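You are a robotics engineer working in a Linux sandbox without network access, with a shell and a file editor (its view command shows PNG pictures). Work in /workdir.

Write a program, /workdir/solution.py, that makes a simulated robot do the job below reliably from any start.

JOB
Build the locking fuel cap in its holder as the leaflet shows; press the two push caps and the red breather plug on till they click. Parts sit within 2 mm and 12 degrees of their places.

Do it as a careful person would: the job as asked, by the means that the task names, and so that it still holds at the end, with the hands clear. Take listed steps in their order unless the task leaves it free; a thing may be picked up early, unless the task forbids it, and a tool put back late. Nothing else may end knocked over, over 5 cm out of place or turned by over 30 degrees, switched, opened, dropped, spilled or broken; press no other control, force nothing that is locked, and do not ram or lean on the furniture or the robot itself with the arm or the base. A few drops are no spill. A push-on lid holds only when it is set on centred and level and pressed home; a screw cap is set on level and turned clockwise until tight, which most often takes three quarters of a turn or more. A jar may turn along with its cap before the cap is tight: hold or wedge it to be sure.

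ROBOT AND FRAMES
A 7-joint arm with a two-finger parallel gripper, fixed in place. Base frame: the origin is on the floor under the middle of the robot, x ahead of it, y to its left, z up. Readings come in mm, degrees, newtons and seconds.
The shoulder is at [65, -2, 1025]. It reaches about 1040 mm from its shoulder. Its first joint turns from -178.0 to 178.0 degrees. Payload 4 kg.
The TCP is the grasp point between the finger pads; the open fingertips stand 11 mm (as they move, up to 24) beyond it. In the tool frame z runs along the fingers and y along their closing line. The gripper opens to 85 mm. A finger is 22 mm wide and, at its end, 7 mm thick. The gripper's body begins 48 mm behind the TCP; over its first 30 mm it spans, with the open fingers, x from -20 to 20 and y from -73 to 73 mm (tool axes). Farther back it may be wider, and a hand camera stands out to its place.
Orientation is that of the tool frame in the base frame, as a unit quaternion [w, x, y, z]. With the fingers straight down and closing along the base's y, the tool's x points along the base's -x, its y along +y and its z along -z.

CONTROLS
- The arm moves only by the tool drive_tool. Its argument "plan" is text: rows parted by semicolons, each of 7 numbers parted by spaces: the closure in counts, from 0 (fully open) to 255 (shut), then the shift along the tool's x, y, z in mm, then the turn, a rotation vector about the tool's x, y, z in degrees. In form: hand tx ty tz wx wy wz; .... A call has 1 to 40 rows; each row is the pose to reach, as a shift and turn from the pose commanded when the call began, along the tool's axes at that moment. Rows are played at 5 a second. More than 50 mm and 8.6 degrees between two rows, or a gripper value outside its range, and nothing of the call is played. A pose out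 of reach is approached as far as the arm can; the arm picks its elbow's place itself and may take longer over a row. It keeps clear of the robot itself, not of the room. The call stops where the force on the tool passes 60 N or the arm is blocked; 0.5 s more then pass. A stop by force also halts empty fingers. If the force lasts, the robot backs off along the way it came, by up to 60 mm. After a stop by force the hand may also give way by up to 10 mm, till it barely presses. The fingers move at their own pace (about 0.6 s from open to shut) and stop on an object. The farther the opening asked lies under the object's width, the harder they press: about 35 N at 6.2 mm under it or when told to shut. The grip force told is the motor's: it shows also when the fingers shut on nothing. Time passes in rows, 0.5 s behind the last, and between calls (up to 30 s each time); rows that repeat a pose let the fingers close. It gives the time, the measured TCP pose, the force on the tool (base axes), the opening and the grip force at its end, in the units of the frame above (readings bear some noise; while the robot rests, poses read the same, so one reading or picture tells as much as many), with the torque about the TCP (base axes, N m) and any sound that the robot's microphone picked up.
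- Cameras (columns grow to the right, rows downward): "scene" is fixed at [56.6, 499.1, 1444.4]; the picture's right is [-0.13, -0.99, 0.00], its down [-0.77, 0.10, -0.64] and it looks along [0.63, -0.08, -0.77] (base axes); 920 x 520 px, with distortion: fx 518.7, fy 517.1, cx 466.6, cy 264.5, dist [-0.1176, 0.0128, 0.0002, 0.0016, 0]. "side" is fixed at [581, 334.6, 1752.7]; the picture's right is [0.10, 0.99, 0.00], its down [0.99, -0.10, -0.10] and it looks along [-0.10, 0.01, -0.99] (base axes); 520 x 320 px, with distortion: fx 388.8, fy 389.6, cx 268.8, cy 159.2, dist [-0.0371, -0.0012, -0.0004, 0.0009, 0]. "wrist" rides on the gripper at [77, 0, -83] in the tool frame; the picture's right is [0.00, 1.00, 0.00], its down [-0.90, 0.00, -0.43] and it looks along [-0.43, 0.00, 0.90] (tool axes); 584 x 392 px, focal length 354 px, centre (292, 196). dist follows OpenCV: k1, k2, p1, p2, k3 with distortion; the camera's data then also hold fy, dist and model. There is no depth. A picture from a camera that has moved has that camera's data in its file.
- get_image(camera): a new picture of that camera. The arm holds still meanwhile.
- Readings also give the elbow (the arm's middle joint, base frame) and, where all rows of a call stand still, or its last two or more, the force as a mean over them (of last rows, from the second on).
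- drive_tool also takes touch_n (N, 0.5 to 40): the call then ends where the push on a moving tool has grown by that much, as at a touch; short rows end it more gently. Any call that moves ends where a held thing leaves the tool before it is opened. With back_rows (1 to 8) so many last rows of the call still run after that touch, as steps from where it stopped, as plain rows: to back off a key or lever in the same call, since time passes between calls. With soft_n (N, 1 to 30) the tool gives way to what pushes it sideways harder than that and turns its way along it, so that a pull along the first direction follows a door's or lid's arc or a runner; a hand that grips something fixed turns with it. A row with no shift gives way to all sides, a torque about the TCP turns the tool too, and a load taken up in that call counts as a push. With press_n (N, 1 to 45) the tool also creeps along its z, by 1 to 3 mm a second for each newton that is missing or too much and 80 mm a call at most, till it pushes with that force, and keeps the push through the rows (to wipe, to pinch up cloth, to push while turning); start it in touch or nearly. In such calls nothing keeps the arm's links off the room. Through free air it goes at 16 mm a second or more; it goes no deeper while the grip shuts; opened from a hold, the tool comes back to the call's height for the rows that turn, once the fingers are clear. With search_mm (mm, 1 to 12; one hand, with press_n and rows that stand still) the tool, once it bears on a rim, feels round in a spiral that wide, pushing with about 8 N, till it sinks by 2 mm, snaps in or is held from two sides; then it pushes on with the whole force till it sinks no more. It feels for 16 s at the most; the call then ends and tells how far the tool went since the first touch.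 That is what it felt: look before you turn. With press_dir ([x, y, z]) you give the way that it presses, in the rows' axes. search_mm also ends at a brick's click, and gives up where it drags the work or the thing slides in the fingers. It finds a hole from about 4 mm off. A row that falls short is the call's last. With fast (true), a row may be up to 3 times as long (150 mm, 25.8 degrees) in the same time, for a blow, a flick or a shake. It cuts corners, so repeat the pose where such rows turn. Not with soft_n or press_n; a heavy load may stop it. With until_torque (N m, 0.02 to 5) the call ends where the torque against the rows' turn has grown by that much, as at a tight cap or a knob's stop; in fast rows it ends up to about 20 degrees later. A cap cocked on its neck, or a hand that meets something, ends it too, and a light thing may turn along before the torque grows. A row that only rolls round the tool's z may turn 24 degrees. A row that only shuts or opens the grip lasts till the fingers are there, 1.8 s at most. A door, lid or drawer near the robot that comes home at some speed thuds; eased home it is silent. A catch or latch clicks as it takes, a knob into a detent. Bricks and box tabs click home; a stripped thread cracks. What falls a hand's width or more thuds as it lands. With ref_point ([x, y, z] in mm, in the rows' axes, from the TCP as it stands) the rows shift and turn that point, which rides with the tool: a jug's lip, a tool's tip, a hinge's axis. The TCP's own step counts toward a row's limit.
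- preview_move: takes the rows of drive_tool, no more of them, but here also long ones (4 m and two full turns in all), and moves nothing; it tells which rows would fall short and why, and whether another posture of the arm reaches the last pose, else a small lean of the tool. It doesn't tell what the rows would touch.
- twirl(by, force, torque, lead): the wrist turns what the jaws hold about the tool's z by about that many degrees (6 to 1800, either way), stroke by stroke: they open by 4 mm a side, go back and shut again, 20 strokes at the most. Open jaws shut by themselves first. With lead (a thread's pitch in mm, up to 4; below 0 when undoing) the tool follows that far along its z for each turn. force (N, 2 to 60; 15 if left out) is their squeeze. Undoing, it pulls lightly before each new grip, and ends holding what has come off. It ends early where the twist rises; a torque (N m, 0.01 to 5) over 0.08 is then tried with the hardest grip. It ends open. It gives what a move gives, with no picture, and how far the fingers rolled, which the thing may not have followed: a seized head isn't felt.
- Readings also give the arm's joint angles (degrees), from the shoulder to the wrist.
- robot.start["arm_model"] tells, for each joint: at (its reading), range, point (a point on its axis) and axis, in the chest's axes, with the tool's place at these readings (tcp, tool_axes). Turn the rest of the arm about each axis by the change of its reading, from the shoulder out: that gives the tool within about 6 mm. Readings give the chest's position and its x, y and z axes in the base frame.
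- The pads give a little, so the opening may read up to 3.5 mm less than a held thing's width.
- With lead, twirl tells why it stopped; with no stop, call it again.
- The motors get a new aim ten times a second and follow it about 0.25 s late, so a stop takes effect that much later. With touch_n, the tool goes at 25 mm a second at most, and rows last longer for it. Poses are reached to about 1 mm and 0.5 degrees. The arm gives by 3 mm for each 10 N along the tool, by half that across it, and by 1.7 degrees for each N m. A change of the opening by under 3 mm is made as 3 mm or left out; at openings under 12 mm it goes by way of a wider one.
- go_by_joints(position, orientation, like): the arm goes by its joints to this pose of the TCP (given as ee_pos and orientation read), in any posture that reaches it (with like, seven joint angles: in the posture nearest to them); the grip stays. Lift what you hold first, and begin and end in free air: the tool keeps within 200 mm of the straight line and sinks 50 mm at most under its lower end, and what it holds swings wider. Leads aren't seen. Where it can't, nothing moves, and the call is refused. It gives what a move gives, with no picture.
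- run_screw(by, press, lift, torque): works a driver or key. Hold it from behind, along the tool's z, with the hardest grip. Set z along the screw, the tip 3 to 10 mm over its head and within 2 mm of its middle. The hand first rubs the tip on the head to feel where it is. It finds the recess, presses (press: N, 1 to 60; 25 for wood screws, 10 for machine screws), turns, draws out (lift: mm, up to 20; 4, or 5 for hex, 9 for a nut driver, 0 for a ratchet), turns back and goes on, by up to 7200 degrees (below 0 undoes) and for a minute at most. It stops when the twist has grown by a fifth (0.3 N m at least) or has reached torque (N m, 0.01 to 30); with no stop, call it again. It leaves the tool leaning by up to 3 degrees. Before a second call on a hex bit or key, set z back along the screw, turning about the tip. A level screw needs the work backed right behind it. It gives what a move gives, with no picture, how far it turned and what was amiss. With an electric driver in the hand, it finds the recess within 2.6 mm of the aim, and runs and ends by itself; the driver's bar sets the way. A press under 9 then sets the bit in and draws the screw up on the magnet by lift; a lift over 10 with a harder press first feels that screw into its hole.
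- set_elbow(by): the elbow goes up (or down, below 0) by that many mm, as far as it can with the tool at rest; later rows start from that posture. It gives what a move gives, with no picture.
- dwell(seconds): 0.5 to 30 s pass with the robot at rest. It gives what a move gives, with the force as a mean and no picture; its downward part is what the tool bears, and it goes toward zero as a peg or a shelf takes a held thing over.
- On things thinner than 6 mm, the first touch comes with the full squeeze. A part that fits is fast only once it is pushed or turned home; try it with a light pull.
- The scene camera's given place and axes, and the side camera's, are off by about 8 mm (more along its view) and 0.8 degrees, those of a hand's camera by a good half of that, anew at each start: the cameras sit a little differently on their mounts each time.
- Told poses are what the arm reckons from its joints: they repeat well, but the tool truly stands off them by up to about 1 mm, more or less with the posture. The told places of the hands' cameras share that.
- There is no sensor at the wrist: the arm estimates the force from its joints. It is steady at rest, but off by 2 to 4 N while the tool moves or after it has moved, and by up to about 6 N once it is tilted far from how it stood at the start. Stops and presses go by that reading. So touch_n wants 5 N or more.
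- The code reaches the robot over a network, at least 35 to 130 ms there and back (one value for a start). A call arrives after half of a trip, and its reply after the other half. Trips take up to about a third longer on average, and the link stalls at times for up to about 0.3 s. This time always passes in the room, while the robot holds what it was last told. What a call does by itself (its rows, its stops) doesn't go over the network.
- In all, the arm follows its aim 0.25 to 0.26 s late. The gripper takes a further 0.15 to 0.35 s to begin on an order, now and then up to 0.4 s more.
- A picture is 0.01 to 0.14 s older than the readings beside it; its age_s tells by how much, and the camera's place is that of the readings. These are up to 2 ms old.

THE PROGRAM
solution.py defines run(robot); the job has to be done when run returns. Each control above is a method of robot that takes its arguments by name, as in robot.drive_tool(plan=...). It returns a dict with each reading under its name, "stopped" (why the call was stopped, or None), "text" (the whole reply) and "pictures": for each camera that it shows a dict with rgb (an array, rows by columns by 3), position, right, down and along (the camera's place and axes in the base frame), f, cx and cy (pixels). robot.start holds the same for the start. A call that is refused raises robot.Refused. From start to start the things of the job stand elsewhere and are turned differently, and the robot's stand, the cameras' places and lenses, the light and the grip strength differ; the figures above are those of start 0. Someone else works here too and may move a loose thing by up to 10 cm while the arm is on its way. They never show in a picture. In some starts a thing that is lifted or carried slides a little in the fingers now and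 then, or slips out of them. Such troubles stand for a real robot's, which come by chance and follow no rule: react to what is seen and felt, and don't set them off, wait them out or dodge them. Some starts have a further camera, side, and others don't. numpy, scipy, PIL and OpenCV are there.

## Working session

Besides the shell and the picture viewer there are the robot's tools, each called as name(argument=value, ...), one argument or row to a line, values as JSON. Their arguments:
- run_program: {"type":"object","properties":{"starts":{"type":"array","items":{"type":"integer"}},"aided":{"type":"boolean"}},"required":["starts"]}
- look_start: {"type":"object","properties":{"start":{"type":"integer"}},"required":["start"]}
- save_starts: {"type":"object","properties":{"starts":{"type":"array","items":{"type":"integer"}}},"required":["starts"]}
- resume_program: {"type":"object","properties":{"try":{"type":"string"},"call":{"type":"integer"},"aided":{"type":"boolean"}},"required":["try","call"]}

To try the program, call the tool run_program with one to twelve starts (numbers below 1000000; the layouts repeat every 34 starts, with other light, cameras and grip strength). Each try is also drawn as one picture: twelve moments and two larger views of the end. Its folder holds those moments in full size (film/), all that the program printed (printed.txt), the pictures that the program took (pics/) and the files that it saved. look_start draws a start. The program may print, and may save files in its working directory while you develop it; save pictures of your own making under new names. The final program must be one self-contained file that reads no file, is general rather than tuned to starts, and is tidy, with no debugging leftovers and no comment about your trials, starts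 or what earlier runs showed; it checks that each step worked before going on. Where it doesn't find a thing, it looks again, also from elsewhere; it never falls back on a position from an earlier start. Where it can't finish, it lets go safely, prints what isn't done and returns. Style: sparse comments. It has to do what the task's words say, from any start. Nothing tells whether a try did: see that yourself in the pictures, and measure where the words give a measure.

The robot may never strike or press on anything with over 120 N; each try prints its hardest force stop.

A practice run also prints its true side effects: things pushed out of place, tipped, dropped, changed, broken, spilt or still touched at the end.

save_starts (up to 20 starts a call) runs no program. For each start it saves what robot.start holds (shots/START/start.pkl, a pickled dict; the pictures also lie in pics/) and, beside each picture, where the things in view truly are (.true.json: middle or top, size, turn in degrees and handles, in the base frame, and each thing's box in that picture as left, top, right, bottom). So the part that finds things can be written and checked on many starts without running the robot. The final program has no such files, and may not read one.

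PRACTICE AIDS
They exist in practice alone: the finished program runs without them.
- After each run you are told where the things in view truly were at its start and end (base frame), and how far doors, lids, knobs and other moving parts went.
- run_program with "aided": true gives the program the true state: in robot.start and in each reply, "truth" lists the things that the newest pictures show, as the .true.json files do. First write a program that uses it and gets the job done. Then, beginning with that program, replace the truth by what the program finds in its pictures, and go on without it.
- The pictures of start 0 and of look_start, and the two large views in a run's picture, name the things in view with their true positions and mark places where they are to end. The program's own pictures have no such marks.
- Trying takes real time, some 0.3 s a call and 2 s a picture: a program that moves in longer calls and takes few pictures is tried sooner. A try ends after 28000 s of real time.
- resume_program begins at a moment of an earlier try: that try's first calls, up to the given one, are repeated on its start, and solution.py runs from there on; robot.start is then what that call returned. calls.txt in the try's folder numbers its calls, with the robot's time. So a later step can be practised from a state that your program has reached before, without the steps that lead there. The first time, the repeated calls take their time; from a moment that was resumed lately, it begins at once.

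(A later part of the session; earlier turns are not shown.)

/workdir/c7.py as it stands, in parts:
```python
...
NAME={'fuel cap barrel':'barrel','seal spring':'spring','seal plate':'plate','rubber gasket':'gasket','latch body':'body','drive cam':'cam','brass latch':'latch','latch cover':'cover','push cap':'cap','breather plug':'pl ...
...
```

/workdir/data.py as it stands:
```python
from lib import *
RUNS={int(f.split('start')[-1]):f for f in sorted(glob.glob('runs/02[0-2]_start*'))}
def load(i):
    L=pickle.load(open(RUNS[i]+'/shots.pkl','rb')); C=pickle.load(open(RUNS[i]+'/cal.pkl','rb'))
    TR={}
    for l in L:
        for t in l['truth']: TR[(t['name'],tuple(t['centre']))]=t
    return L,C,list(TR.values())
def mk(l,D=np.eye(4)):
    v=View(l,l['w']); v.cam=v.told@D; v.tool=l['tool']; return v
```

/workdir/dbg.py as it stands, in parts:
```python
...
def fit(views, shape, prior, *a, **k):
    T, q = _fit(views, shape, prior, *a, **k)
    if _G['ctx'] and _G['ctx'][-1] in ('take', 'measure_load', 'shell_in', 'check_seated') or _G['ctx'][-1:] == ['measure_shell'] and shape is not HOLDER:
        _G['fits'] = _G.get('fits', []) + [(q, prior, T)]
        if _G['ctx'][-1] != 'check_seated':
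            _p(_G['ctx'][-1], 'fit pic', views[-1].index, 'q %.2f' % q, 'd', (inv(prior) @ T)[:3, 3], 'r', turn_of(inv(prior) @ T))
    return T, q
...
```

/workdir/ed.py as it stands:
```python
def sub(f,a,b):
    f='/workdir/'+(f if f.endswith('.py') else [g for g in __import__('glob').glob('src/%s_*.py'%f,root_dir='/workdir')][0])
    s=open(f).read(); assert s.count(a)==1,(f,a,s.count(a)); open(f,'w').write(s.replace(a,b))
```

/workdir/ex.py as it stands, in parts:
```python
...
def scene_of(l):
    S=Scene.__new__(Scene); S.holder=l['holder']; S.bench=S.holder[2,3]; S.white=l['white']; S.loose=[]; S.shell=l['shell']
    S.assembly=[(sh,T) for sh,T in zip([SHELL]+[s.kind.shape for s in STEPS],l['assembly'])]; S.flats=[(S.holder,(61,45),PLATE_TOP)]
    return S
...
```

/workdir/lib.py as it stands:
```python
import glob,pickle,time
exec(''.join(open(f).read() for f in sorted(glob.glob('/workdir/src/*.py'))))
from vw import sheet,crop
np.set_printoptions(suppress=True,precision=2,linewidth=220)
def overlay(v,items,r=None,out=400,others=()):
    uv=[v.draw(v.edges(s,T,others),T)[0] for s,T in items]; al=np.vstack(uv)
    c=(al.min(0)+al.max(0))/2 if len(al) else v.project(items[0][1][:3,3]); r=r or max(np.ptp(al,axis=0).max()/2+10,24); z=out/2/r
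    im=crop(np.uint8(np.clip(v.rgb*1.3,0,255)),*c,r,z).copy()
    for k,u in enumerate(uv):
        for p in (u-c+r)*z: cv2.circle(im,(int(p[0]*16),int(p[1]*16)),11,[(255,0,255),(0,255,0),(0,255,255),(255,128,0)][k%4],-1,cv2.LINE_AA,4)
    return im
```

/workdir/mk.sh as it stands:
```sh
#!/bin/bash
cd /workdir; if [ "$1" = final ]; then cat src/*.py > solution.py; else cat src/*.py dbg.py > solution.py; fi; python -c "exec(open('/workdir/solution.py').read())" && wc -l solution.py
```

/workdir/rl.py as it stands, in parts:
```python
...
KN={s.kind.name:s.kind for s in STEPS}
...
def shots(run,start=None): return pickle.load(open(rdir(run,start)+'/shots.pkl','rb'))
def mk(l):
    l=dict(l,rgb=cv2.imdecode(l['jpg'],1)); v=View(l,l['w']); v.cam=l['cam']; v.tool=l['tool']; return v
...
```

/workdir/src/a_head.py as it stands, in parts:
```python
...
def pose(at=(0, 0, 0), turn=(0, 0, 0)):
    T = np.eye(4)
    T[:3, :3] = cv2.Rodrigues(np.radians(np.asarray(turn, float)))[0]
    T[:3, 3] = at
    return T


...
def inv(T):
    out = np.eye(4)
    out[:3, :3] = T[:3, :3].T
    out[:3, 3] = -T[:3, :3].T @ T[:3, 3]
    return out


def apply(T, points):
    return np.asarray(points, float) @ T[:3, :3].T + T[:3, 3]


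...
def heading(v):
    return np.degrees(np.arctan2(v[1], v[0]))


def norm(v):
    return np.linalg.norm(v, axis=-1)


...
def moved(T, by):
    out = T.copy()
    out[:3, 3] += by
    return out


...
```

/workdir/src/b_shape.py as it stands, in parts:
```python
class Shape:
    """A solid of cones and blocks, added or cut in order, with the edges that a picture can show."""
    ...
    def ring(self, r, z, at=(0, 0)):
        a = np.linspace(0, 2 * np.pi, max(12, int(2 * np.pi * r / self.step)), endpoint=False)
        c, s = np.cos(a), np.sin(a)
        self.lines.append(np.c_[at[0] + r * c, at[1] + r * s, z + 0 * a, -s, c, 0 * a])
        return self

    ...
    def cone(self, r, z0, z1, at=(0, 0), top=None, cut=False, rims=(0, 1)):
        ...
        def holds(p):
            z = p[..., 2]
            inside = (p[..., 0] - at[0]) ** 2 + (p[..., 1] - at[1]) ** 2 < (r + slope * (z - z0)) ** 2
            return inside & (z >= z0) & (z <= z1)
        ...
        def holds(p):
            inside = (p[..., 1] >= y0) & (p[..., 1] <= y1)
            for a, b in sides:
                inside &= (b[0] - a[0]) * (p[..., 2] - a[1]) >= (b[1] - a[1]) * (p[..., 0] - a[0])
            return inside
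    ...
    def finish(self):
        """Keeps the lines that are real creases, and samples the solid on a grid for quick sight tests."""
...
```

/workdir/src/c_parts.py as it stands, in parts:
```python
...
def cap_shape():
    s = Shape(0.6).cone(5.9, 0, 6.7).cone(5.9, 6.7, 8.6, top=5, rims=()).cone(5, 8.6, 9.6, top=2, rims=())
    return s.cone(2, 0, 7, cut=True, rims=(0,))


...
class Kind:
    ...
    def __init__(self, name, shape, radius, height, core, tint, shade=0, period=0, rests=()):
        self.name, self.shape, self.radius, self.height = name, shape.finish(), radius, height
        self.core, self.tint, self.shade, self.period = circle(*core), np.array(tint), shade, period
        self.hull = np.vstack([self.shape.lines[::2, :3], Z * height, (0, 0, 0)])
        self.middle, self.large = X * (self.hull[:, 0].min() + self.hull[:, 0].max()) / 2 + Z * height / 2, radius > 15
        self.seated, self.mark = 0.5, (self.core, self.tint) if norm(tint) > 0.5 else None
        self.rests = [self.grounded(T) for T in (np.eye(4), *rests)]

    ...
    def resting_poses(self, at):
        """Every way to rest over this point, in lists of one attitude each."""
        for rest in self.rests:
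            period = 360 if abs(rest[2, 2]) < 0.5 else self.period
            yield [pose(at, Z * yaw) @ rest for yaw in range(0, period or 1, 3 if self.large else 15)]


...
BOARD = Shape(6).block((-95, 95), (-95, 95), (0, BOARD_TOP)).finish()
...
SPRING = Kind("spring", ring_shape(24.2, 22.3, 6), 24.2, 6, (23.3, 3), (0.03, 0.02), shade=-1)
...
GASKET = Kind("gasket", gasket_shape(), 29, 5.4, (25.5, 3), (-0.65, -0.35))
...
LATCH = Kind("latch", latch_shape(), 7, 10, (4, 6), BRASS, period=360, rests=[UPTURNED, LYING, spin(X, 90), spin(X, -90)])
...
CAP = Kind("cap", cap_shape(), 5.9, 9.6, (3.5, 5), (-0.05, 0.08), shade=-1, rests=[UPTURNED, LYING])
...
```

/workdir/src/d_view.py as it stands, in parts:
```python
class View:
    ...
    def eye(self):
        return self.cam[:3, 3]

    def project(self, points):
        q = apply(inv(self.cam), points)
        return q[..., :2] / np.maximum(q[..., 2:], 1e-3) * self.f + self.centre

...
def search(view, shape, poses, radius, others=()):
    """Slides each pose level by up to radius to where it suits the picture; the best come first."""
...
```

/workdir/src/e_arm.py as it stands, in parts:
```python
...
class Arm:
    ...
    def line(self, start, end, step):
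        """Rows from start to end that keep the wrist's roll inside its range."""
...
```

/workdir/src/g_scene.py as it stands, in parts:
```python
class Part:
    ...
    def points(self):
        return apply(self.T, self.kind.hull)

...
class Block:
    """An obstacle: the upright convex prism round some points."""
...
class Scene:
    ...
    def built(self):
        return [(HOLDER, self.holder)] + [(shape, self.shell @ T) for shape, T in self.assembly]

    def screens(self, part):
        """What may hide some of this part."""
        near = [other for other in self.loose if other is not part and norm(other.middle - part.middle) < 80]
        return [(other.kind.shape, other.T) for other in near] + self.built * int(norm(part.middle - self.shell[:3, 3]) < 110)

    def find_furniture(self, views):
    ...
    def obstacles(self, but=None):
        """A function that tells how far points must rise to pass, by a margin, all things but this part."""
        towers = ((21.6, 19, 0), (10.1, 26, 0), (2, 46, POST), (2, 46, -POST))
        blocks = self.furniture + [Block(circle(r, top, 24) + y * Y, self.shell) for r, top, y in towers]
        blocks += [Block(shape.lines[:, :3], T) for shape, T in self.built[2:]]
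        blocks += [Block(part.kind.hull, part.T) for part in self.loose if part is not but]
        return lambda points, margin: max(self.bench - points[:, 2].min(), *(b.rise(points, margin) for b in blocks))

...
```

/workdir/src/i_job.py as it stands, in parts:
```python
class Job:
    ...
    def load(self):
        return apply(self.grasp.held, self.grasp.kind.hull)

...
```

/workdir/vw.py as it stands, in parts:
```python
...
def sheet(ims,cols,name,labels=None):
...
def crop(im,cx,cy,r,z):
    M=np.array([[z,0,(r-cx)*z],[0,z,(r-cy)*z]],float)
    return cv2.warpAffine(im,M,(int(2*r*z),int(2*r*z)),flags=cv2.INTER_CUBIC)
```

View /workdir/pics/a.png

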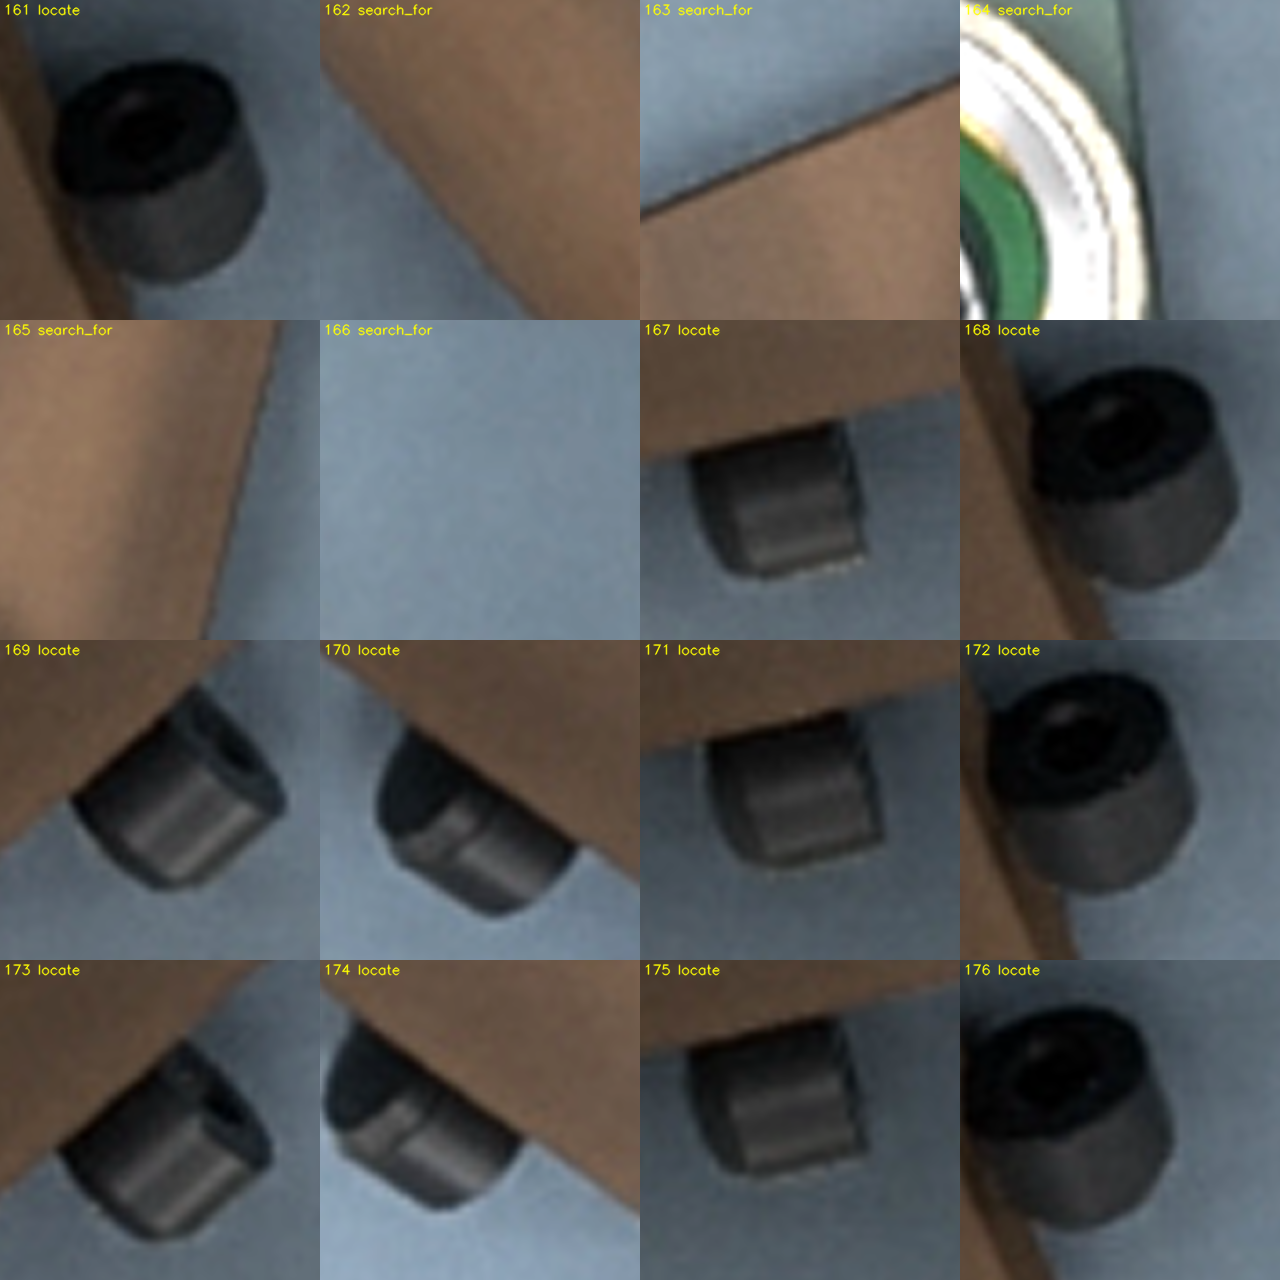

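```bash
cd /workdir && cat > t.py <<'E'
from rl import *
from ex import scene_of
L=shots(30,12); ims=[]
B={t['name']:t for l in L for t in l['truth'] or [] if 'board' in t['name']}
for i,at in ((167,(579,55.5)),(169,(579,55.5)),(184,(581,2))):
    V=[mk(l) for l in L[i:i+2]]; S=scene_of(L[i])
    oth=[(BOARD,pose((*t['centre'][:2],S.bench),Z*t['yaw'])) for t in B.values()]
    for poses in CAP.resting_poses(np.r_[at,S.bench]):
        R=[]
        for s,T in search(V[0],CAP.shape,poses,10,oth):
            T2,q=fit(V,CAP.shape,T,(2,2,.01,.01,.01,6 if poses[1:] else .01),oth); R.append((q,s,T2))
        print(i,[(round(q,2),round(s,2),round(heading(T[:3,2]))) for q,s,T in R[:8]], 'best',max(q for q,_,_ in R))
    T=max(R,key=lambda r:r[0])[2]
    ims+=[overlay(v,[(CAP.shape,T)],22,300,oth) for v in V]
sheet(ims,3,'a',[str(i) for i in range(6)])
E
python t.py | sed 's/np.float64//g'
```

```text
167 [((0.44), 0.43, -83)] best 0.4444154110167225
167 [((0.35), 0.29, -147)] best 0.34897617176388707
167 [((0.68), 0.63, 132), ((0.39), 0.53, -143), ((0.4), 0.45, -147), ((0.32), 0.42, -120), ((0.65), 0.41, 129), ((0.31), 0.41, -166), ((0.29), 0.38, 51), ((0.33), 0.36, -107)] best 0.6804792285468677
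169 [((0.65), 0.72, -165)] best 0.6459523112012173
169 [((0.37), 0.55, 86)] best 0.37378037821689913
169 [((0.65), 0.69, 135), ((0.59), 0.63, -136), ((0.62), 0.62, -144), ((0.61), 0.57, 44), ((0.54), 0.54, 32), ((0.6), 0.49, -125), ((0.45), 0.47, -38), ((0.59), 0.47, 56)] best 0.6709570246580931
184 [((0.64), 0.67, -70)] best 0.6416315449561835
184 [((0.53), 0.61, 70)] best 0.5311306116291757
184 [((0.61), 0.7, -164), ((0.42), 0.65, 15), ((0.5), 0.54, 25), ((0.4), 0.52, 3), ((0.52), 0.51, 104), ((0.56), 0.5, -75), ((0.45), 0.49, -61), ((0.39), 0.48, -174)] best 0.6076828498129916
```

View /workdir/pics/a.png

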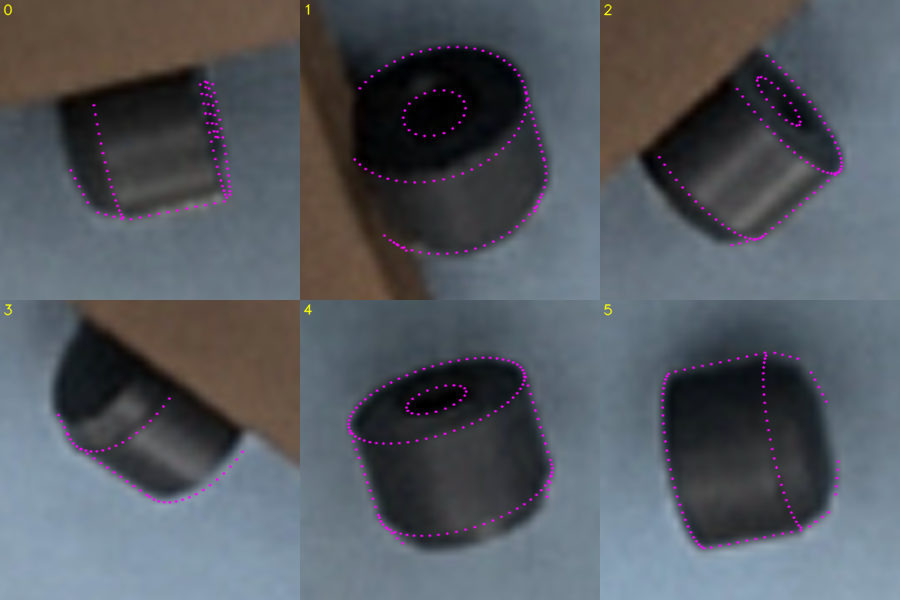

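```bash
cd /workdir && cat > t.py <<'E'
from ed import sub
sub('b', "self.solids, self.walls, self.lines = [], [], []", "self.solids, self.walls, self.lines, self.soft = [], [], [], [np.zeros((0, 6))]")
sub('b', '''    def ring(self, r, z, at=(0, 0)):
        a = np.linspace(0, 2 * np.pi, max(12, int(2 * np.pi * r / self.step)), endpoint=False)
        c, s = np.cos(a), np.sin(a)
        self.lines.append(''', '''    def ring(self, r, z, at=(0, 0), soft=False):
        """A round edge; a soft one shows only where it forms the outline."""
        a = np.linspace(0, 2 * np.pi, max(12, int(2 * np.pi * r / self.step)), endpoint=False)
        c, s = np.cos(a), np.sin(a)
        (self.soft if soft else self.lines).append(''')
sub('b', '''        lines = np.vstack(self.lines)
        u = np.cross''', '''        lines, self.soft = np.vstack(self.lines), np.vstack(self.soft)
        u = np.cross''')
sub('b', '''        self.low, self.high = lines[:, :3].min(0) - 1, lines[:, :3].max(0) + 1
''', '''        self.corners = np.vstack([lines, self.soft])[:, :3]
        self.low, self.high = self.corners.min(0) - 1, self.corners.max(0) + 1
''')
sub('b', '''"""Keeps the lines that are real creases, and samples the solid on a grid for quick sight tests."""''', '''"""Keeps the lines that are real creases."""''')
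sub('b', '''        found = [self.lines]
''', '''        way = (eye - self.soft[:, :3]) / norm(eye - self.soft[:, :3])[:, None] / 4
        found = [self.lines, self.soft[~self.holds(self.soft[:, :3] + way) & ~self.holds(self.soft[:, :3] - way)]]
''')
sub('b', "        self.corners = np.vstack([lines, self.soft])[:, :3]\n        self.low, self.high = self.corners.min(0) - 1, self.corners.max(0) + 1\n", "        points = np.vstack([lines, self.soft])[:, :3]\n        self.low, self.high = points.min(0) - 1, points.max(0) + 1\n")
E
python t.py; cat > cp.py <<'E'
from rl import *
from ex import scene_of
from multiprocessing import Pool
cv2.setNumThreads(1)
L=shots(30,12)
B={t['name']:t for l in L for t in l['truth'] or [] if 'board' in t['name']}
D=[]
def add(L,i,at,head,tilt,oth=()):
    V=[mk(l) for l in L[i:i+2]]; b=L[i]['holder'][2,3]
    T=pose(np.r_[at,b],Z*(head+180))@CAP.rests[2] if tilt else pose(np.r_[at,b])
    T=search(V[0],CAP.shape,[T],4,oth)[0][1]; D.append((V,fit(V,CAP.shape,T,(2,2,1,.01,.01,6),oth)[0],oth,tilt))
oth=[(BOARD,pose((*t['centre'][:2],739.77),Z*t['yaw'])) for t in B.values()]
for i in (167,169,171,173,175): add(L,i,(579,55.5),135,90,oth)
add(L,184,(581,2),-164,90)
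for i,at in ((136,(820.8,254)),(140,(655,236.4)),(151,(602.7,184)),(195,(551.4,171.3))): add(L,i,at,0,0)
def shape(r,z1,r2,z2,r3,z3,hard=(1,0,0),hole=2):
    s=Shape(.6).cone(r,0,z1,rims=(0,)).cone(r,z1,z2,top=r2,rims=()).cone(r2,z2,z3,top=r3,rims=()).cone(hole,0,7,cut=True,rims=(0,))
    for (rr,z),h in zip(((r,z1),(r2,z2),(r3,z3)),hard): s.ring(rr,z,soft=not h)
    return s.finish()
def ev(a):
    s=shape(*a); q=[fit(V,s,T,(1,1,.3,.01,.01,3),o)[1] for V,T,o,t in D]; return np.mean(q[:6]),np.mean(q[6:])
if __name__=='__main__':
  with Pool(2) as P:
    for hard in ((1,0,0),(0,0,0),(1,1,0)):
        x=np.array([5.9,6.7,5,8.6,2,9.6]); best=ev((*x,hard))
        for st in (.5,.5,.25,.25):
            for k in range(1,6):
                c=[x+np.eye(6)[k]*st*m*(2 if k==4 else 1) for m in (-1,1)]; c=[y for y in c if y[1]<y[3]<y[5] and y[0]>y[2]>y[4]>0]
                for y,q in zip(c,P.map(ev,[(*y,hard) for y in c])):
                    if sum(q)>sum(best): best,x=q,y
        print(hard,x,np.round(best,3))
E
time python cp.py
```

```text
(1, 0, 0) [5.9  6.45 5.5  8.1  2.5  9.6 ] [0.8  0.96]
(0, 0, 0) [5.9  6.45 4.75 8.6  2.   9.6 ] [0.81 0.97]
(1, 1, 0) [5.9  6.95 5.5  8.6  3.   9.6 ] [0.76 0.82]
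real	0m6.226s
user	0m10.271s
sys	0m0.190s
```

```bash
cd /workdir && cat > t.py <<'E'
from ed import sub
sub('c', '''    s = Shape(0.6).cone(5.9, 0, 6.7).cone(5.9, 6.7, 8.6, top=5, rims=()).cone(5, 8.6, 9.6, top=2, rims=())
    return s.cone(2, 0, 7, cut=True, rims=(0,))
''', '''    s, profile = Shape(0.6).ring(5.9, 0), [(5.9, 0), (5.9, 6.5), (5.5, 7.7), (4.7, 8.6), (2.3, 9.6)]
    for (r, z), (top, height) in zip(profile, profile[1:]):
        s.cone(r, z, height, top=top, rims=()).ring(top, height, soft=True)
    return s.cone(2, 0, 7, cut=True, rims=(0,))
''')
sub('c', "self.hull = np.vstack([self.shape.lines[::2, :3], Z * height, (0, 0, 0)])", "self.hull = np.vstack([shape.lines[::2, :3], shape.soft[::4, :3], Z * height, (0, 0, 0)])")
sub('g', "        blocks += [Block(shape.lines[:, :3], T) for shape, T in self.built[2:]]", "        blocks += [Block(np.vstack([shape.lines, shape.soft])[:, :3], T) for shape, T in self.built[2:]]")
sub('g', '''        return [(other.kind.shape, other.T) for other in near] + self.built * int(norm(part.middle - self.shell[:3, 3]) < 110)
''', '''        boards = [(BOARD, T) for T, _, _ in self.flats[1:] if abs(apply(inv(T), part.middle)[:2]).max() < 130]
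        work = self.built if norm(part.middle - self.shell[:3, 3]) < 110 else []
        return [(other.kind.shape, other.T) for other in near] + boards + work
''')
E
python t.py; ./mk.sh; cat > t.py <<'E'
from rl import *
from ex import scene_of
L=shots(30,12); ims=[]
B={t['name']:t for l in L for t in l['truth'] or [] if 'board' in t['name']}
for i,at in ((160,(579,55.5)),(167,(579,55.5)),(169,(579,55.5)),(171,(579,55.5)),(173,(579,55.5)),(175,(579,55.5)),(177,(579,55.5)),(184,(581,2)),(195,(551.4,171.3)),(136,(820.8,254))):
    V=[mk(l) for l in L[i:i+2]]; S=scene_of(L[i])
    oth=[(BOARD,pose((*t['centre'][:2],S.bench),Z*t['yaw'])) for t in B.values()]; out=[]
    for poses in CAP.resting_poses(np.r_[at,S.bench]):
        R=[]
        for s,T in search(V[0],CAP.shape,poses,10,oth):
            T2,q=fit(V,CAP.shape,T,(2,2,.01,.01,.01,6 if poses[1:] else .01),oth); R.append((q,s,T2,len(R)))
        out+=[(round(float(q),2),k,round(heading(T[:3,2])) if poses[1:] else '') for q,s,T,k in sorted(R,key=lambda r:-r[0])[:5]]
    print(i,out)
E
python t.py
```

```text
1660 solution.py
160 [(0.38, 0, ''), (0.37, 0, ''), (0.73, 0, 136), (0.73, 11, 137), (0.71, 2, 134), (0.57, 3, -131), (0.56, 1, -45)]
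167 [(0.61, 0, ''), (0.36, 0, ''), (0.76, 0, 132), (0.74, 13, 136), (0.71, 5, 128), (0.58, 3, -132), (0.55, 8, -138)]
169 [(0.66, 0, ''), (0.39, 0, ''), (0.86, 1, 135), (0.85, 20, 133), (0.84, 13, 136), (0.75, 5, -54), (0.73, 0, -47)]
171 [(0.41, 0, ''), (0.38, 0, ''), (0.71, 2, 133), (0.7, 0, 136), (0.67, 12, 138), (0.62, 1, -45), (0.58, 3, -37)]
173 [(0.59, 0, ''), (0.44, 0, ''), (0.83, 13, 131), (0.82, 3, 133), (0.79, 17, 137), (0.7, 2, -138), (0.67, 4, 34)]
175 [(0.57, 0, ''), (0.46, 0, ''), (0.79, 0, 135), (0.78, 15, 136), (0.78, 7, 134), (0.6, 4, -59), (0.59, 2, -131)]
177 [(0.61, 0, ''), (0.4, 0, ''), (0.82, 18, 133), (0.81, 4, 134), (0.8, 17, 137), (0.69, 1, -136), (0.68, 3, 33)]
184 [(0.74, 0, ''), (0.52, 0, ''), (0.88, 3, -165), (0.87, 11, -167), (0.87, 12, -164), (0.73, 1, 10), (0.73, 5, -75)]
195 [(0.96, 0, ''), (0.47, 0, ''), (0.57, 12, 121), (0.56, 6, 114), (0.5, 9, 95), (0.47, 0, 25), (0.46, 1, 15)]
136 [(0.97, 0, ''), (0.43, 0, ''), (0.55, 2, 103), (0.53, 3, 95), (0.5, 11, -155), (0.5, 0, 120), (0.46, 7, -159)]
```

```bash
cd /workdir && grep -H "moved in the fingers" runs/0[23]*/log.txt | cut -c1-140; grep -H "left the tool" runs/03[0-9]*/log.txt | cut -c1-130 | head -20; grep -B12 -A14 "moved in the fingers" runs/030_start12/log.txt | cut -c1-170 | grep -v lag | tail -24
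```

```text
runs/023_start0/log.txt: 132   195    TROUBLE the gasket has moved in the fingers pic 47
runs/024_start7/log.txt: 182   281    TROUBLE the gasket has moved in the fingers pic 61
runs/024_start7/log.txt: 212   326    TROUBLE the gasket has moved in the fingers pic 70
runs/024_start7/log.txt: 242   371    TROUBLE the gasket has moved in the fingers pic 79
runs/024_start7/log.txt: 301   462    TROUBLE the gasket has moved in the fingers pic 96
runs/024_start7/log.txt: 360   554    TROUBLE the gasket has moved in the fingers pic 113
runs/024_start7/log.txt: 419   645    TROUBLE the gasket has moved in the fingers pic 130
runs/024_start8/log.txt: 154   230    TROUBLE the gasket has moved in the fingers pic 53
runs/025_start1/log.txt: 150   224    TROUBLE the gasket has moved in the fingers pic 51
runs/025_start1/log.txt: 166   244    TROUBLE the gasket has moved in the fingers pic 57
runs/025_start1/log.txt: 182   265    TROUBLE the gasket has moved in the fingers pic 63
runs/025_start1/log.txt: 198   287    TROUBLE the gasket has moved in the fingers pic 69
runs/025_start1/log.txt: 214   308    TROUBLE the gasket has moved in the fingers pic 75
runs/025_start17/log.txt: 129   221    TROUBLE the gasket has moved in the fingers pic 45
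runs/025_start17/log.txt: 147   245      TROUBLE the gasket has moved in the fingers pic 52
runs/025_start17/log.txt: 873  1629    TROUBLE the cap has moved in the fingers pic 271
runs/025_start17/log.txt:1022  1898    TROUBLE the cap has moved in the fingers pic 323
runs/025_start8/log.txt: 127   214      TROUBLE the gasket has moved in the fingers pic 44
runs/030_start12/log.txt: 317   471      TROUBLE the latch has moved in the fingers pic 103
runs/030_start12/log.txt: 156   242    . {} z 791.4 F [-0.4, -1.5, -0.2] w 0.0 stopped in row 2: the held thing left the tool; the
runs/030_start12/log.txt: 173   266     . {} z 826.4 F [-1.5, -0.4, 0.2] w 0.0 stopped in row 6: the held thing left the tool; the
runs/030_start12/log.txt: 494   751     . {} z 831.6 F [-0.9, 0.0, 0.2] w 3.1 stopped in row 6: the held thing left the tool; the 
runs/030_start17/log.txt: 199   318    . {} z 799.6 F [3.5, 0.3, 1.5] w 43.5 stopped in row 4: the held thing left the tool; the c
runs/030_start17/log.txt: 205   328    . {} z 799.4 F [-0.1, 0.3, -0.3] w 37.6 stopped in row 4: the held thing left the tool; the
runs/030_start22/log.txt: 168   265    . {} z 788.6 F [-1.4, 0.7, 1.5] w 0.0 stopped in row 2: the held thing left the tool; the c
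runs/030_start22/log.txt: 182   284    . {} z 789.7 F [-0.7, -1.2, -0.1] w 0.0 stopped in row 2: the held thing left the tool; the
runs/030_start22/log.txt: 238   364    . {} z 790.2 F [-1.2, 0.7, 0.0] w 0.0 stopped in row 2: the held thing left the tool; the c
runs/030_start22/log.txt: 350   524    . {} z 802.7 F [-1.1, -0.2, -0.4] w 47.2 stopped in row 6: the held thing left the tool; th
runs/030_start22/log.txt: 356   535    . {} z 801.2 F [-1.7, 0.7, -2.3] w 47.2 stopped in row 4: the held thing left the tool; the
runs/030_start8/log.txt: 436   666    . {} z 791.8 F [1.5, -0.9, 0.0] w 0.0 stopped in row 1: the held thing left the tool; the co
runs/036_start3/log.txt: 170   266    . {} z 803.4 F [-0.6, 0.4, -2.5] w 46.8 stopped in row 4: the held thing left the tool; the 
runs/036_start4/log.txt: 162   248    . {} z 801.6 F [0.8, -0.3, -0.5] w 46.7 stopped in row 4: the held thing left the tool; the 
runs/036_start4/log.txt: 168   259    . {} z 802.8 F [0.5, 0.7, -1.1] w 46.7 stopped in row 4: the held thing left the tool; the c
runs/036_start5/log.txt: 151   238    . {} z 800.9 F [0.6, -0.5, -0.5] w 47.2 stopped in row 4: the held thing left the tool; the 
runs/036_start5/log.txt: 157   248    . {} z 801.3 F [-0.6, 0.5, -0.8] w 47.2 stopped in row 4: the held thing left the tool; the 
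runs/036_start6/log.txt: 174   261    . {} z 803.0 F [0.3, -0.3, -1.4] w 47.2 stopped in row 4: the held thing left the tool; the 
runs/036_start6/log.txt: 180   271    . {} z 796.9 F [0.9, -1.0, -1.0] w 47.2 stopped in row 3: the held thing left the tool; the 
runs/036_start8/log.txt: 150   232    . {} z 800.0 F [0.1, 1.7, -1.4] w 47.3 stopped in row 3: the held thing left the tool; the c
runs/036_start8/log.txt: 156   242    . {} z 801.4 F [2.4, -0.6, -0.6] w 47.3 stopped in row 4: the held thing left the tool; the 
 301   448    examine_seat -> 0.75 d [0.68 0.7  0.13] tilt 1 pic 97 TRUE d[ 0.5 -0.   0.2] yaw -47.0 tilt 0 foot 774.0
 301   448  advance ======== 6 latch
 306   458    examine -> latch 0.88 at [716.82  55.45 751.77] yaw -52 tilt 0 TRUE d[-0.2 -0.7  0.2] yaw -52.0 tilt 0 foot 752.0 pic 99
 306   458   take tilt 0 yaw 128 open 28 give 1.5 cost 3 swing 0 posture [ 71.23  65.96 -56.8 ]
 309   463    take fit pic 100 q 0.89 d [ 0.16 -0.06  0.  ] r [0.   0.   0.07]
 311   466    . {'touch_n': 8} z 780.8 F [0.3, -0.8, 0.3] w 27.6  
 312   466    take fit pic 101 q 0.89 d [-0.2  -0.32  0.  ] r [-0.    0.    0.11]
 314   468   take -> w 13.9 f 25.9
 315   468    measure_load fit pic 102 q 0.82 d [ 0.37  0.12 -0.  ] r [0.  0.  0.3]
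 317   471      measure_load fit pic 103 q 0.57 d [ 1.   -0.11 -0.  ] r [0.   0.   0.27]
 317   471      TROUBLE the latch has moved in the fingers pic 103
 317   471  recover 
 318   472   put_down 
 320   477    . {'touch_n': 7} z 771.1 F [-1.1, -2.0, 6.0] w 13.9  
 323   481   put_down -> latch 0.00 at [549.09 170.05 742.08] yaw 15 tilt 0 TRUE d[ 18.7 105.4  53.9] yaw -46.0 tilt 1 foot 796.0
 323   481  advance ======== 6 latch
 328   488    examine -> latch 0.85 at [549.34 170.35 739.77] yaw 15 tilt 0 TRUE d[-0.5  0.1  0.2] yaw 15.0 tilt 0 foot 740.0 pic 105
 328   488   take tilt 0 yaw -165 open 28 give 1.5 cost 3 swing 0 posture [211.39  42.43  -4.05]
 331   494    take fit pic 106 q 0.89 d [ 0.13  0.05 -0.  ] r [ 0.    0.   -0.24]
 333   497    . {'touch_n': 8} z 768.5 F [0.6, -0.7, -0.8] w 28.3  
 334   497    take fit pic 107 q 0.90 d [-0.39 -0.13 -0.  ] r [-0.   -0.    0.12]
 336   500   take -> w 13.9 f 27.1
 337   500    measure_load fit pic 108 q 0.85 d [ 0.27  0.09 -0.  ] r [-0.   -0.    0.23]
 339   503      measure_load fit pic 109 q 0.70 d [ 0.88 -0.07 -0.  ] r [ 0.   -0.    0.48]
```

```bash
cd /workdir && cat > sl.py <<'E'
# in-hand truth: sl.py first last
from rl import *
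from c7 import NAME
for d in sorted(glob.glob('runs/*_start*')):
    if not int(sys.argv[1])<=int(d[5:8])<=int(sys.argv[2]) or not glob.glob(d+'/shots.pkl'): continue
    L=pickle.load(open(d+'/shots.pkl','rb')); out=[]; first=None; b=740-L[-1]['holder'][2,3]
    for i,l in enumerate(L):
        if l['held'] is None: first=None; continue
        k=KN[l['kind']]; P=l['tool']@l['held']; at=apply(P,k.middle); c=[t for t in l['truth'] if NAME.get(t['name'])==k.name and norm(t['centre']-at)<15]
        if not c: continue
        t=min(c,key=lambda t:norm(t['centre']-at)); e=t['centre']-at-Z*b
        if k is LATCH: e=t['centre']-apply(P,(2.25,0,5))-Z*b
        if first is None: first=e
        e=(e)@l['tool'][:3,:3]
        if (abs(e[2])>1.4 or abs(e[0])>1.7 or t['tilt']>2) and k is not GASKET: out.append('%d %s %s t%d'%(i,k.name,e.round(1),t['tilt']))
    print(d[5:],'; '.join(out)[:600])
E
python sl.py 25 38
```

```text
025_start1 133 cover [ 3.   0.5 -2.4] t2; 134 cover [ 3.   0.2 -2.9] t1
025_start17 145 cover [-0.2 -0.6  0.8] t14; 150 cover [ 0.9 -0.4 -0.4] t11; 151 cover [-0.5 -0.7 -0.8] t11; 152 cover [-1.2  0.1 -0.3] t11; 216 cap [5.9 0.1 0.1] t10; 217 cap [ 5.3 -0.1 -0. ] t10; 218 cap [ 5.2 -0.2 -0. ] t10; 219 cap [ 4.2 -0.2  0.1] t10; 323 cap [-0.3 -0.2 -0.7] t15; 360 cap [ 0.2  0.1 -0.8] t89; 361 cap [ 0.2 -0.3 -0.9] t71; 362 cap [-0.6 -0.8  0. ] t71
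025_start7 
025_start8 
030_start12 18 barrel [0.2 0.3 1.5] t0; 103 latch [0.8 0.4 2.1] t1; 109 latch [0.6 0.2 1.8] t0; 113 latch [-1.2  0.7  1.1] t9; 114 latch [-1.   0.8  0.9] t9; 115 latch [-0.7  0.7  1. ] t9; 188 cap [ 0.7  0.1 -0.8] t89; 189 cap [ 0.5  0.4 -1.2] t89; 190 cap [ 1.1  0.1 -1.3] t89
030_start17 
030_start22 32 spring [-1.9  0.3 -0.1] t0; 33 spring [-2.4 -0.3  0.1] t0; 34 spring [-2.2 -0.4 -0.5] t0; 113 body [ 0.4 -0.1  0. ] t13
030_start8 
035_start2 27 spring [ 1.9 -0.1  0.6] t0; 28 spring [ 1.9 -0.  -0.2] t0
035_start3 28 spring [-1.8 -0.6 -0.5] t0
035_start4 
035_start5 26 spring [-2.   0.5  0.2] t0
035_start6 
035_start8 
036_start2 
036_start3 22 barrel [ 0.8 -0.8 -1.3] t5; 23 barrel [ 1.  -0.2 -0.8] t5; 24 barrel [ 1.2 -1.1 -0.9] t5; 31 spring [-1.8 -0.8 -0.1] t0
036_start4 27 spring [-1.9 -0.  -0.2] t0; 28 spring [-1.8 -0.2 -0.2] t0; 30 spring [-1.8 -1.3 -0.4] t0
036_start5 28 spring [-2.   0.5 -0.1] t0; 29 spring [-1.8  0.7  0.3] t0
036_start6 
036_start8 78 latch [-0.6 -0.2  1.7] t1
037_start10 
037_start11 
037_start9 31 spring [-2.7  0.8  0.1] t0; 32 spring [-2.2  0.6 -0.1] t0; 33 spring [-2.4  1.1 -0.2] t0; 34 spring [-2.9  0.9  0.4] t0; 35 spring [-2.4  0.9  0.1] t0
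038_start10 31 spring [ 0.5  0.7 -0.6] t4; 32 spring [ 1.1  0.7 -0.6] t4; 138 cap [ 1.7  0.6 -0.3] t4; 139 cap [ 1.2  0.3 -1. ] t4; 140 cap [ 1.   0.4 -1. ] t4
038_start11 31 spring [-0.7 -0.3  0.1] t5; 32 spring [-1.1 -0.3 -0.4] t4; 33 spring [-0.2  0.2 -1. ] t4
038_start9 32 spring [-2.5  1.  -0. ] t0; 33 spring [-2.3  1.4 -0.2] t0; 34 spring [-2.3  0.6  0.2] t0; 80 body [-1.7  0.5 -0.1] t0
```

```bash
cd /workdir && cat > t.py <<'E'
from rl import *
L=shots(38,9); ims=[]
for i in (22,23,32,34):
    l=L[i]; v=mk(l)
    if l['held'] is not None: T=v.tool@l['held']
    else:
        t=[t for t in l['truth'] if 'spring' in t['name']][0]; T=pose(np.r_[t['centre'][:2],l['holder'][2,3]+20])
    c=v.project(apply(T,SPRING.middle)); r=70
    ims.append(crop(np.uint8(np.clip(v.rgb*1.8,0,255)),*c,r,300/r))
    if i==34: ims[2]=overlay(v,[(SPRING.shape,T)],70,600)
sheet(ims,2,'a',['22','23','34 model','34'])
E
python t.py
```

```text
(no output)
```

View /workdir/pics/a.png

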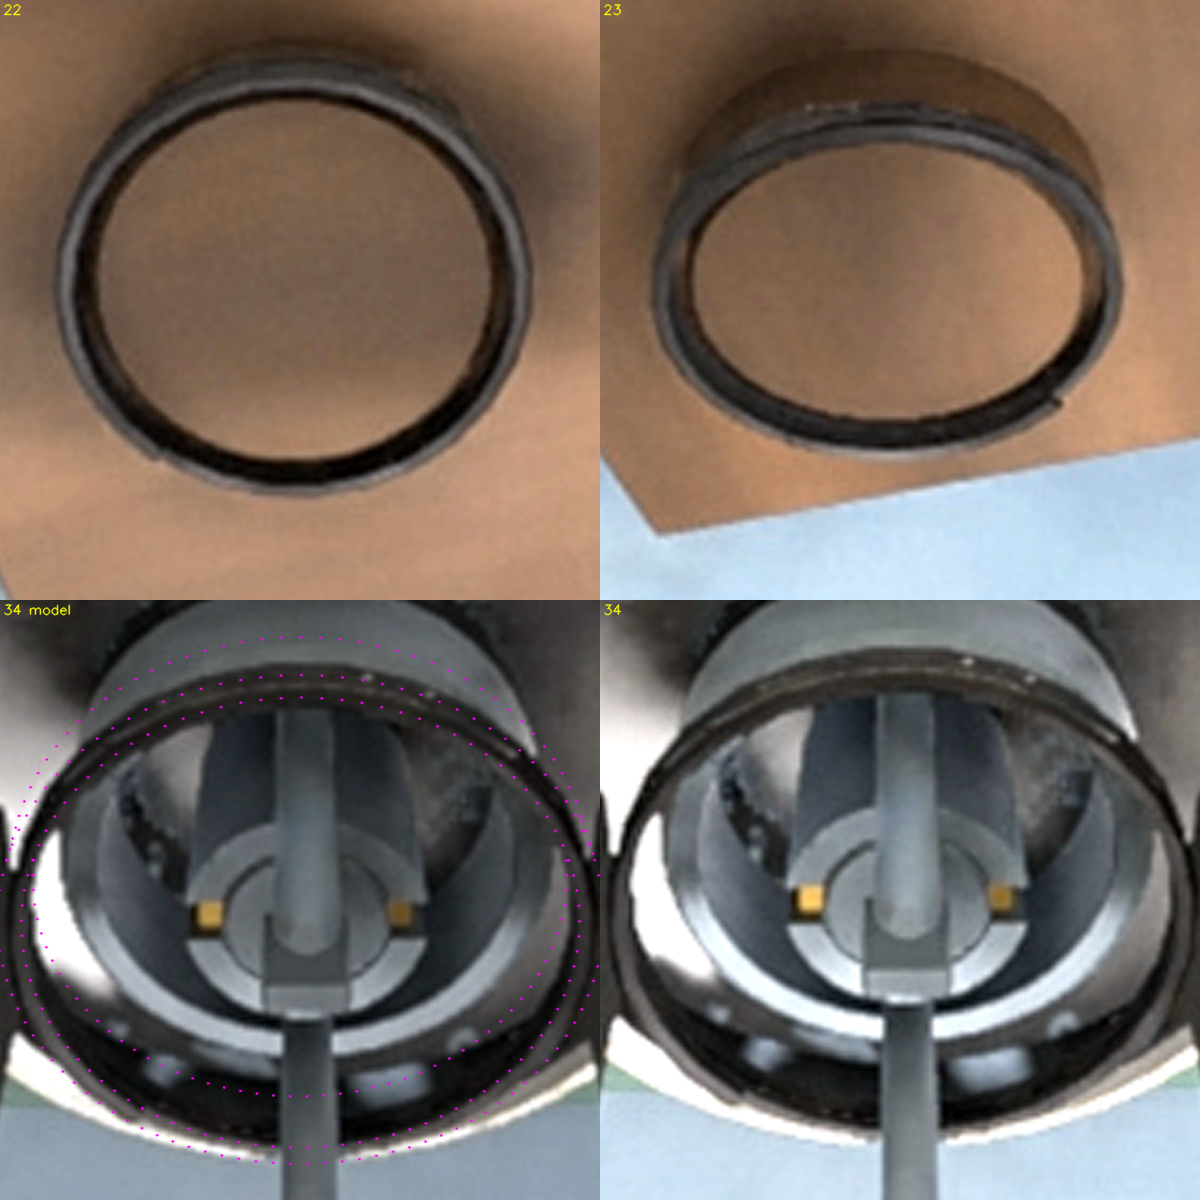

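```bash
cd /workdir && cat > sp.py <<'E'
from rl import *
from multiprocessing import Pool
cv2.setNumThreads(1)
D=[]
for d in sorted(glob.glob('runs/03[05678]_start*')):
    if not glob.glob(d+'/shots.pkl'): continue
    L=pickle.load(open(d+'/shots.pkl','rb')); b=L[-1]['holder'][2,3]-740
    sh=[t['centre'][:2] for l in L[:20] for t in l['truth'] or [] if 'shell' in t['name']]
    for i,l in enumerate(L):
        t=[t for t in l['truth'] or [] if 'spring' in t['name']]
        if l['kind']!='spring' or not t or t[0]['tilt']>1 or l['shell'] is None: continue
        c=np.array(t[0]['centre'])+Z*b; tag=l['tag'].split('/')[-1]
        if norm((c-l['shell'][:3,3])[:2])<5 and l['held'] is None: continue
        if l['held'] is not None: c[2]=(l['tool']@l['held'])[2,3]+3
        else: c[2]=round((c[2]-b-743)/20)*20+743+b
        if tag in('locate','take','advance','align'): D.append((mk(l),pose(c-3*Z),'held' if l['held'] is not None else tag))
def shape(ri,ro,z0,z1):
    if z0 is None: return SPRING.shape
    w=(ro-ri)/2; m=ri+w; s=Shape(1.5); a=np.radians([0,35,70,110,145,180])
    prof=[(w*np.sin(q),z0+w-w*np.cos(q)) for q in np.radians([10,40,65,90])]+[(w*np.sin(q),z1-w-w*np.cos(q)) for q in np.radians([90,115,140,170])]
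    for side in (1,-1):
        for (r,z),(top,h) in zip(prof,prof[1:]): s.cone(m+side*r,z,h,top=m+side*top,cut=side<0,rims=())
        for r,z in prof: s.ring(m+side*r,z,soft=True)
    s.line((m,0,z0+1),(m,0,z0+2))
    return s.finish()
def ev(a):
    s=shape(*a); R={}
    for v,T,tag in D:
        e=[]
        for dx in (-1,1):
            P,q=fit([v],s,moved(T,v.tool[:3,0]*(dx,dx,0)),(1.5,1.5,.01,.01,.01,.01)); e.append((q,(P-T)[:3,3]@v.tool[:3,0],(P-T)[:3,3]@v.tool[:3,1]))
        R.setdefault(tag,[]).extend(e)
    return str(a)+' '.join(' %s q%.2f x%.2f±%.2f max%.1f y±%.2f'%(k,np.mean(r,0)[0],np.mean(r,0)[1],np.std(r,0)[1],abs(np.array(r)[:,1]).max(),np.std(r,0)[2]) for k,r in R.items() if k!='advance')
if __name__=='__main__':
    print(len(D))
    with Pool(2) as P:
        for r in P.map(ev,eval(sys.argv[1])): print(r)
E
time python sp.py "[(0,0,None,0),(22.3,24.2,0,6),(22.3,24.2,1,5),(22.3,24.2,.5,5.5),(22.1,24.1,1,5),(22.3,24.2,1,6),(22.3,24.2,0,5),(22.5,24.2,1,5)]"
```

```text
196
(0, 0, None, 0) locate q0.71 x0.06±0.92 max2.1 y±0.40  take q0.68 x0.08±0.93 max1.7 y±0.35  held q0.56 x0.02±0.95 max2.0 y±0.29
(22.3, 24.2, 0, 6) locate q0.72 x0.02±1.00 max1.9 y±0.43  take q0.70 x0.01±0.84 max1.8 y±0.37  held q0.61 x0.02±0.70 max1.6 y±0.41
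(22.3, 24.2, 1, 5) locate q0.76 x0.07±0.90 max1.8 y±0.44  take q0.74 x-0.01±0.94 max1.9 y±0.41  held q0.75 x0.05±0.63 max1.5 y±0.42
(22.3, 24.2, 0.5, 5.5) locate q0.75 x0.05±0.92 max1.8 y±0.43  take q0.73 x-0.01±0.89 max1.8 y±0.38  held q0.71 x-0.05±0.58 max1.4 y±0.42
(22.1, 24.1, 1, 5) locate q0.77 x0.06±0.87 max1.8 y±0.43  take q0.74 x-0.02±0.92 max1.9 y±0.33  held q0.75 x0.02±0.57 max1.5 y±0.44
(22.3, 24.2, 1, 6) locate q0.74 x0.10±0.98 max2.2 y±0.41  take q0.70 x-0.05±0.96 max1.9 y±0.34  held q0.68 x-0.06±0.65 max1.6 y±0.41
(22.3, 24.2, 0, 5) locate q0.76 x-0.11±0.89 max1.9 y±0.41  take q0.75 x0.02±0.87 max1.7 y±0.39  held q0.70 x-0.05±0.67 max1.7 y±0.44
(22.5, 24.2, 1, 5) locate q0.76 x0.10±0.95 max2.1 y±0.45  take q0.73 x-0.01±1.02 max1.9 y±0.43  held q0.73 x0.01±0.66 max1.5 y±0.40
real	0m18.792s
user	0m29.187s
sys	0m1.316s
```

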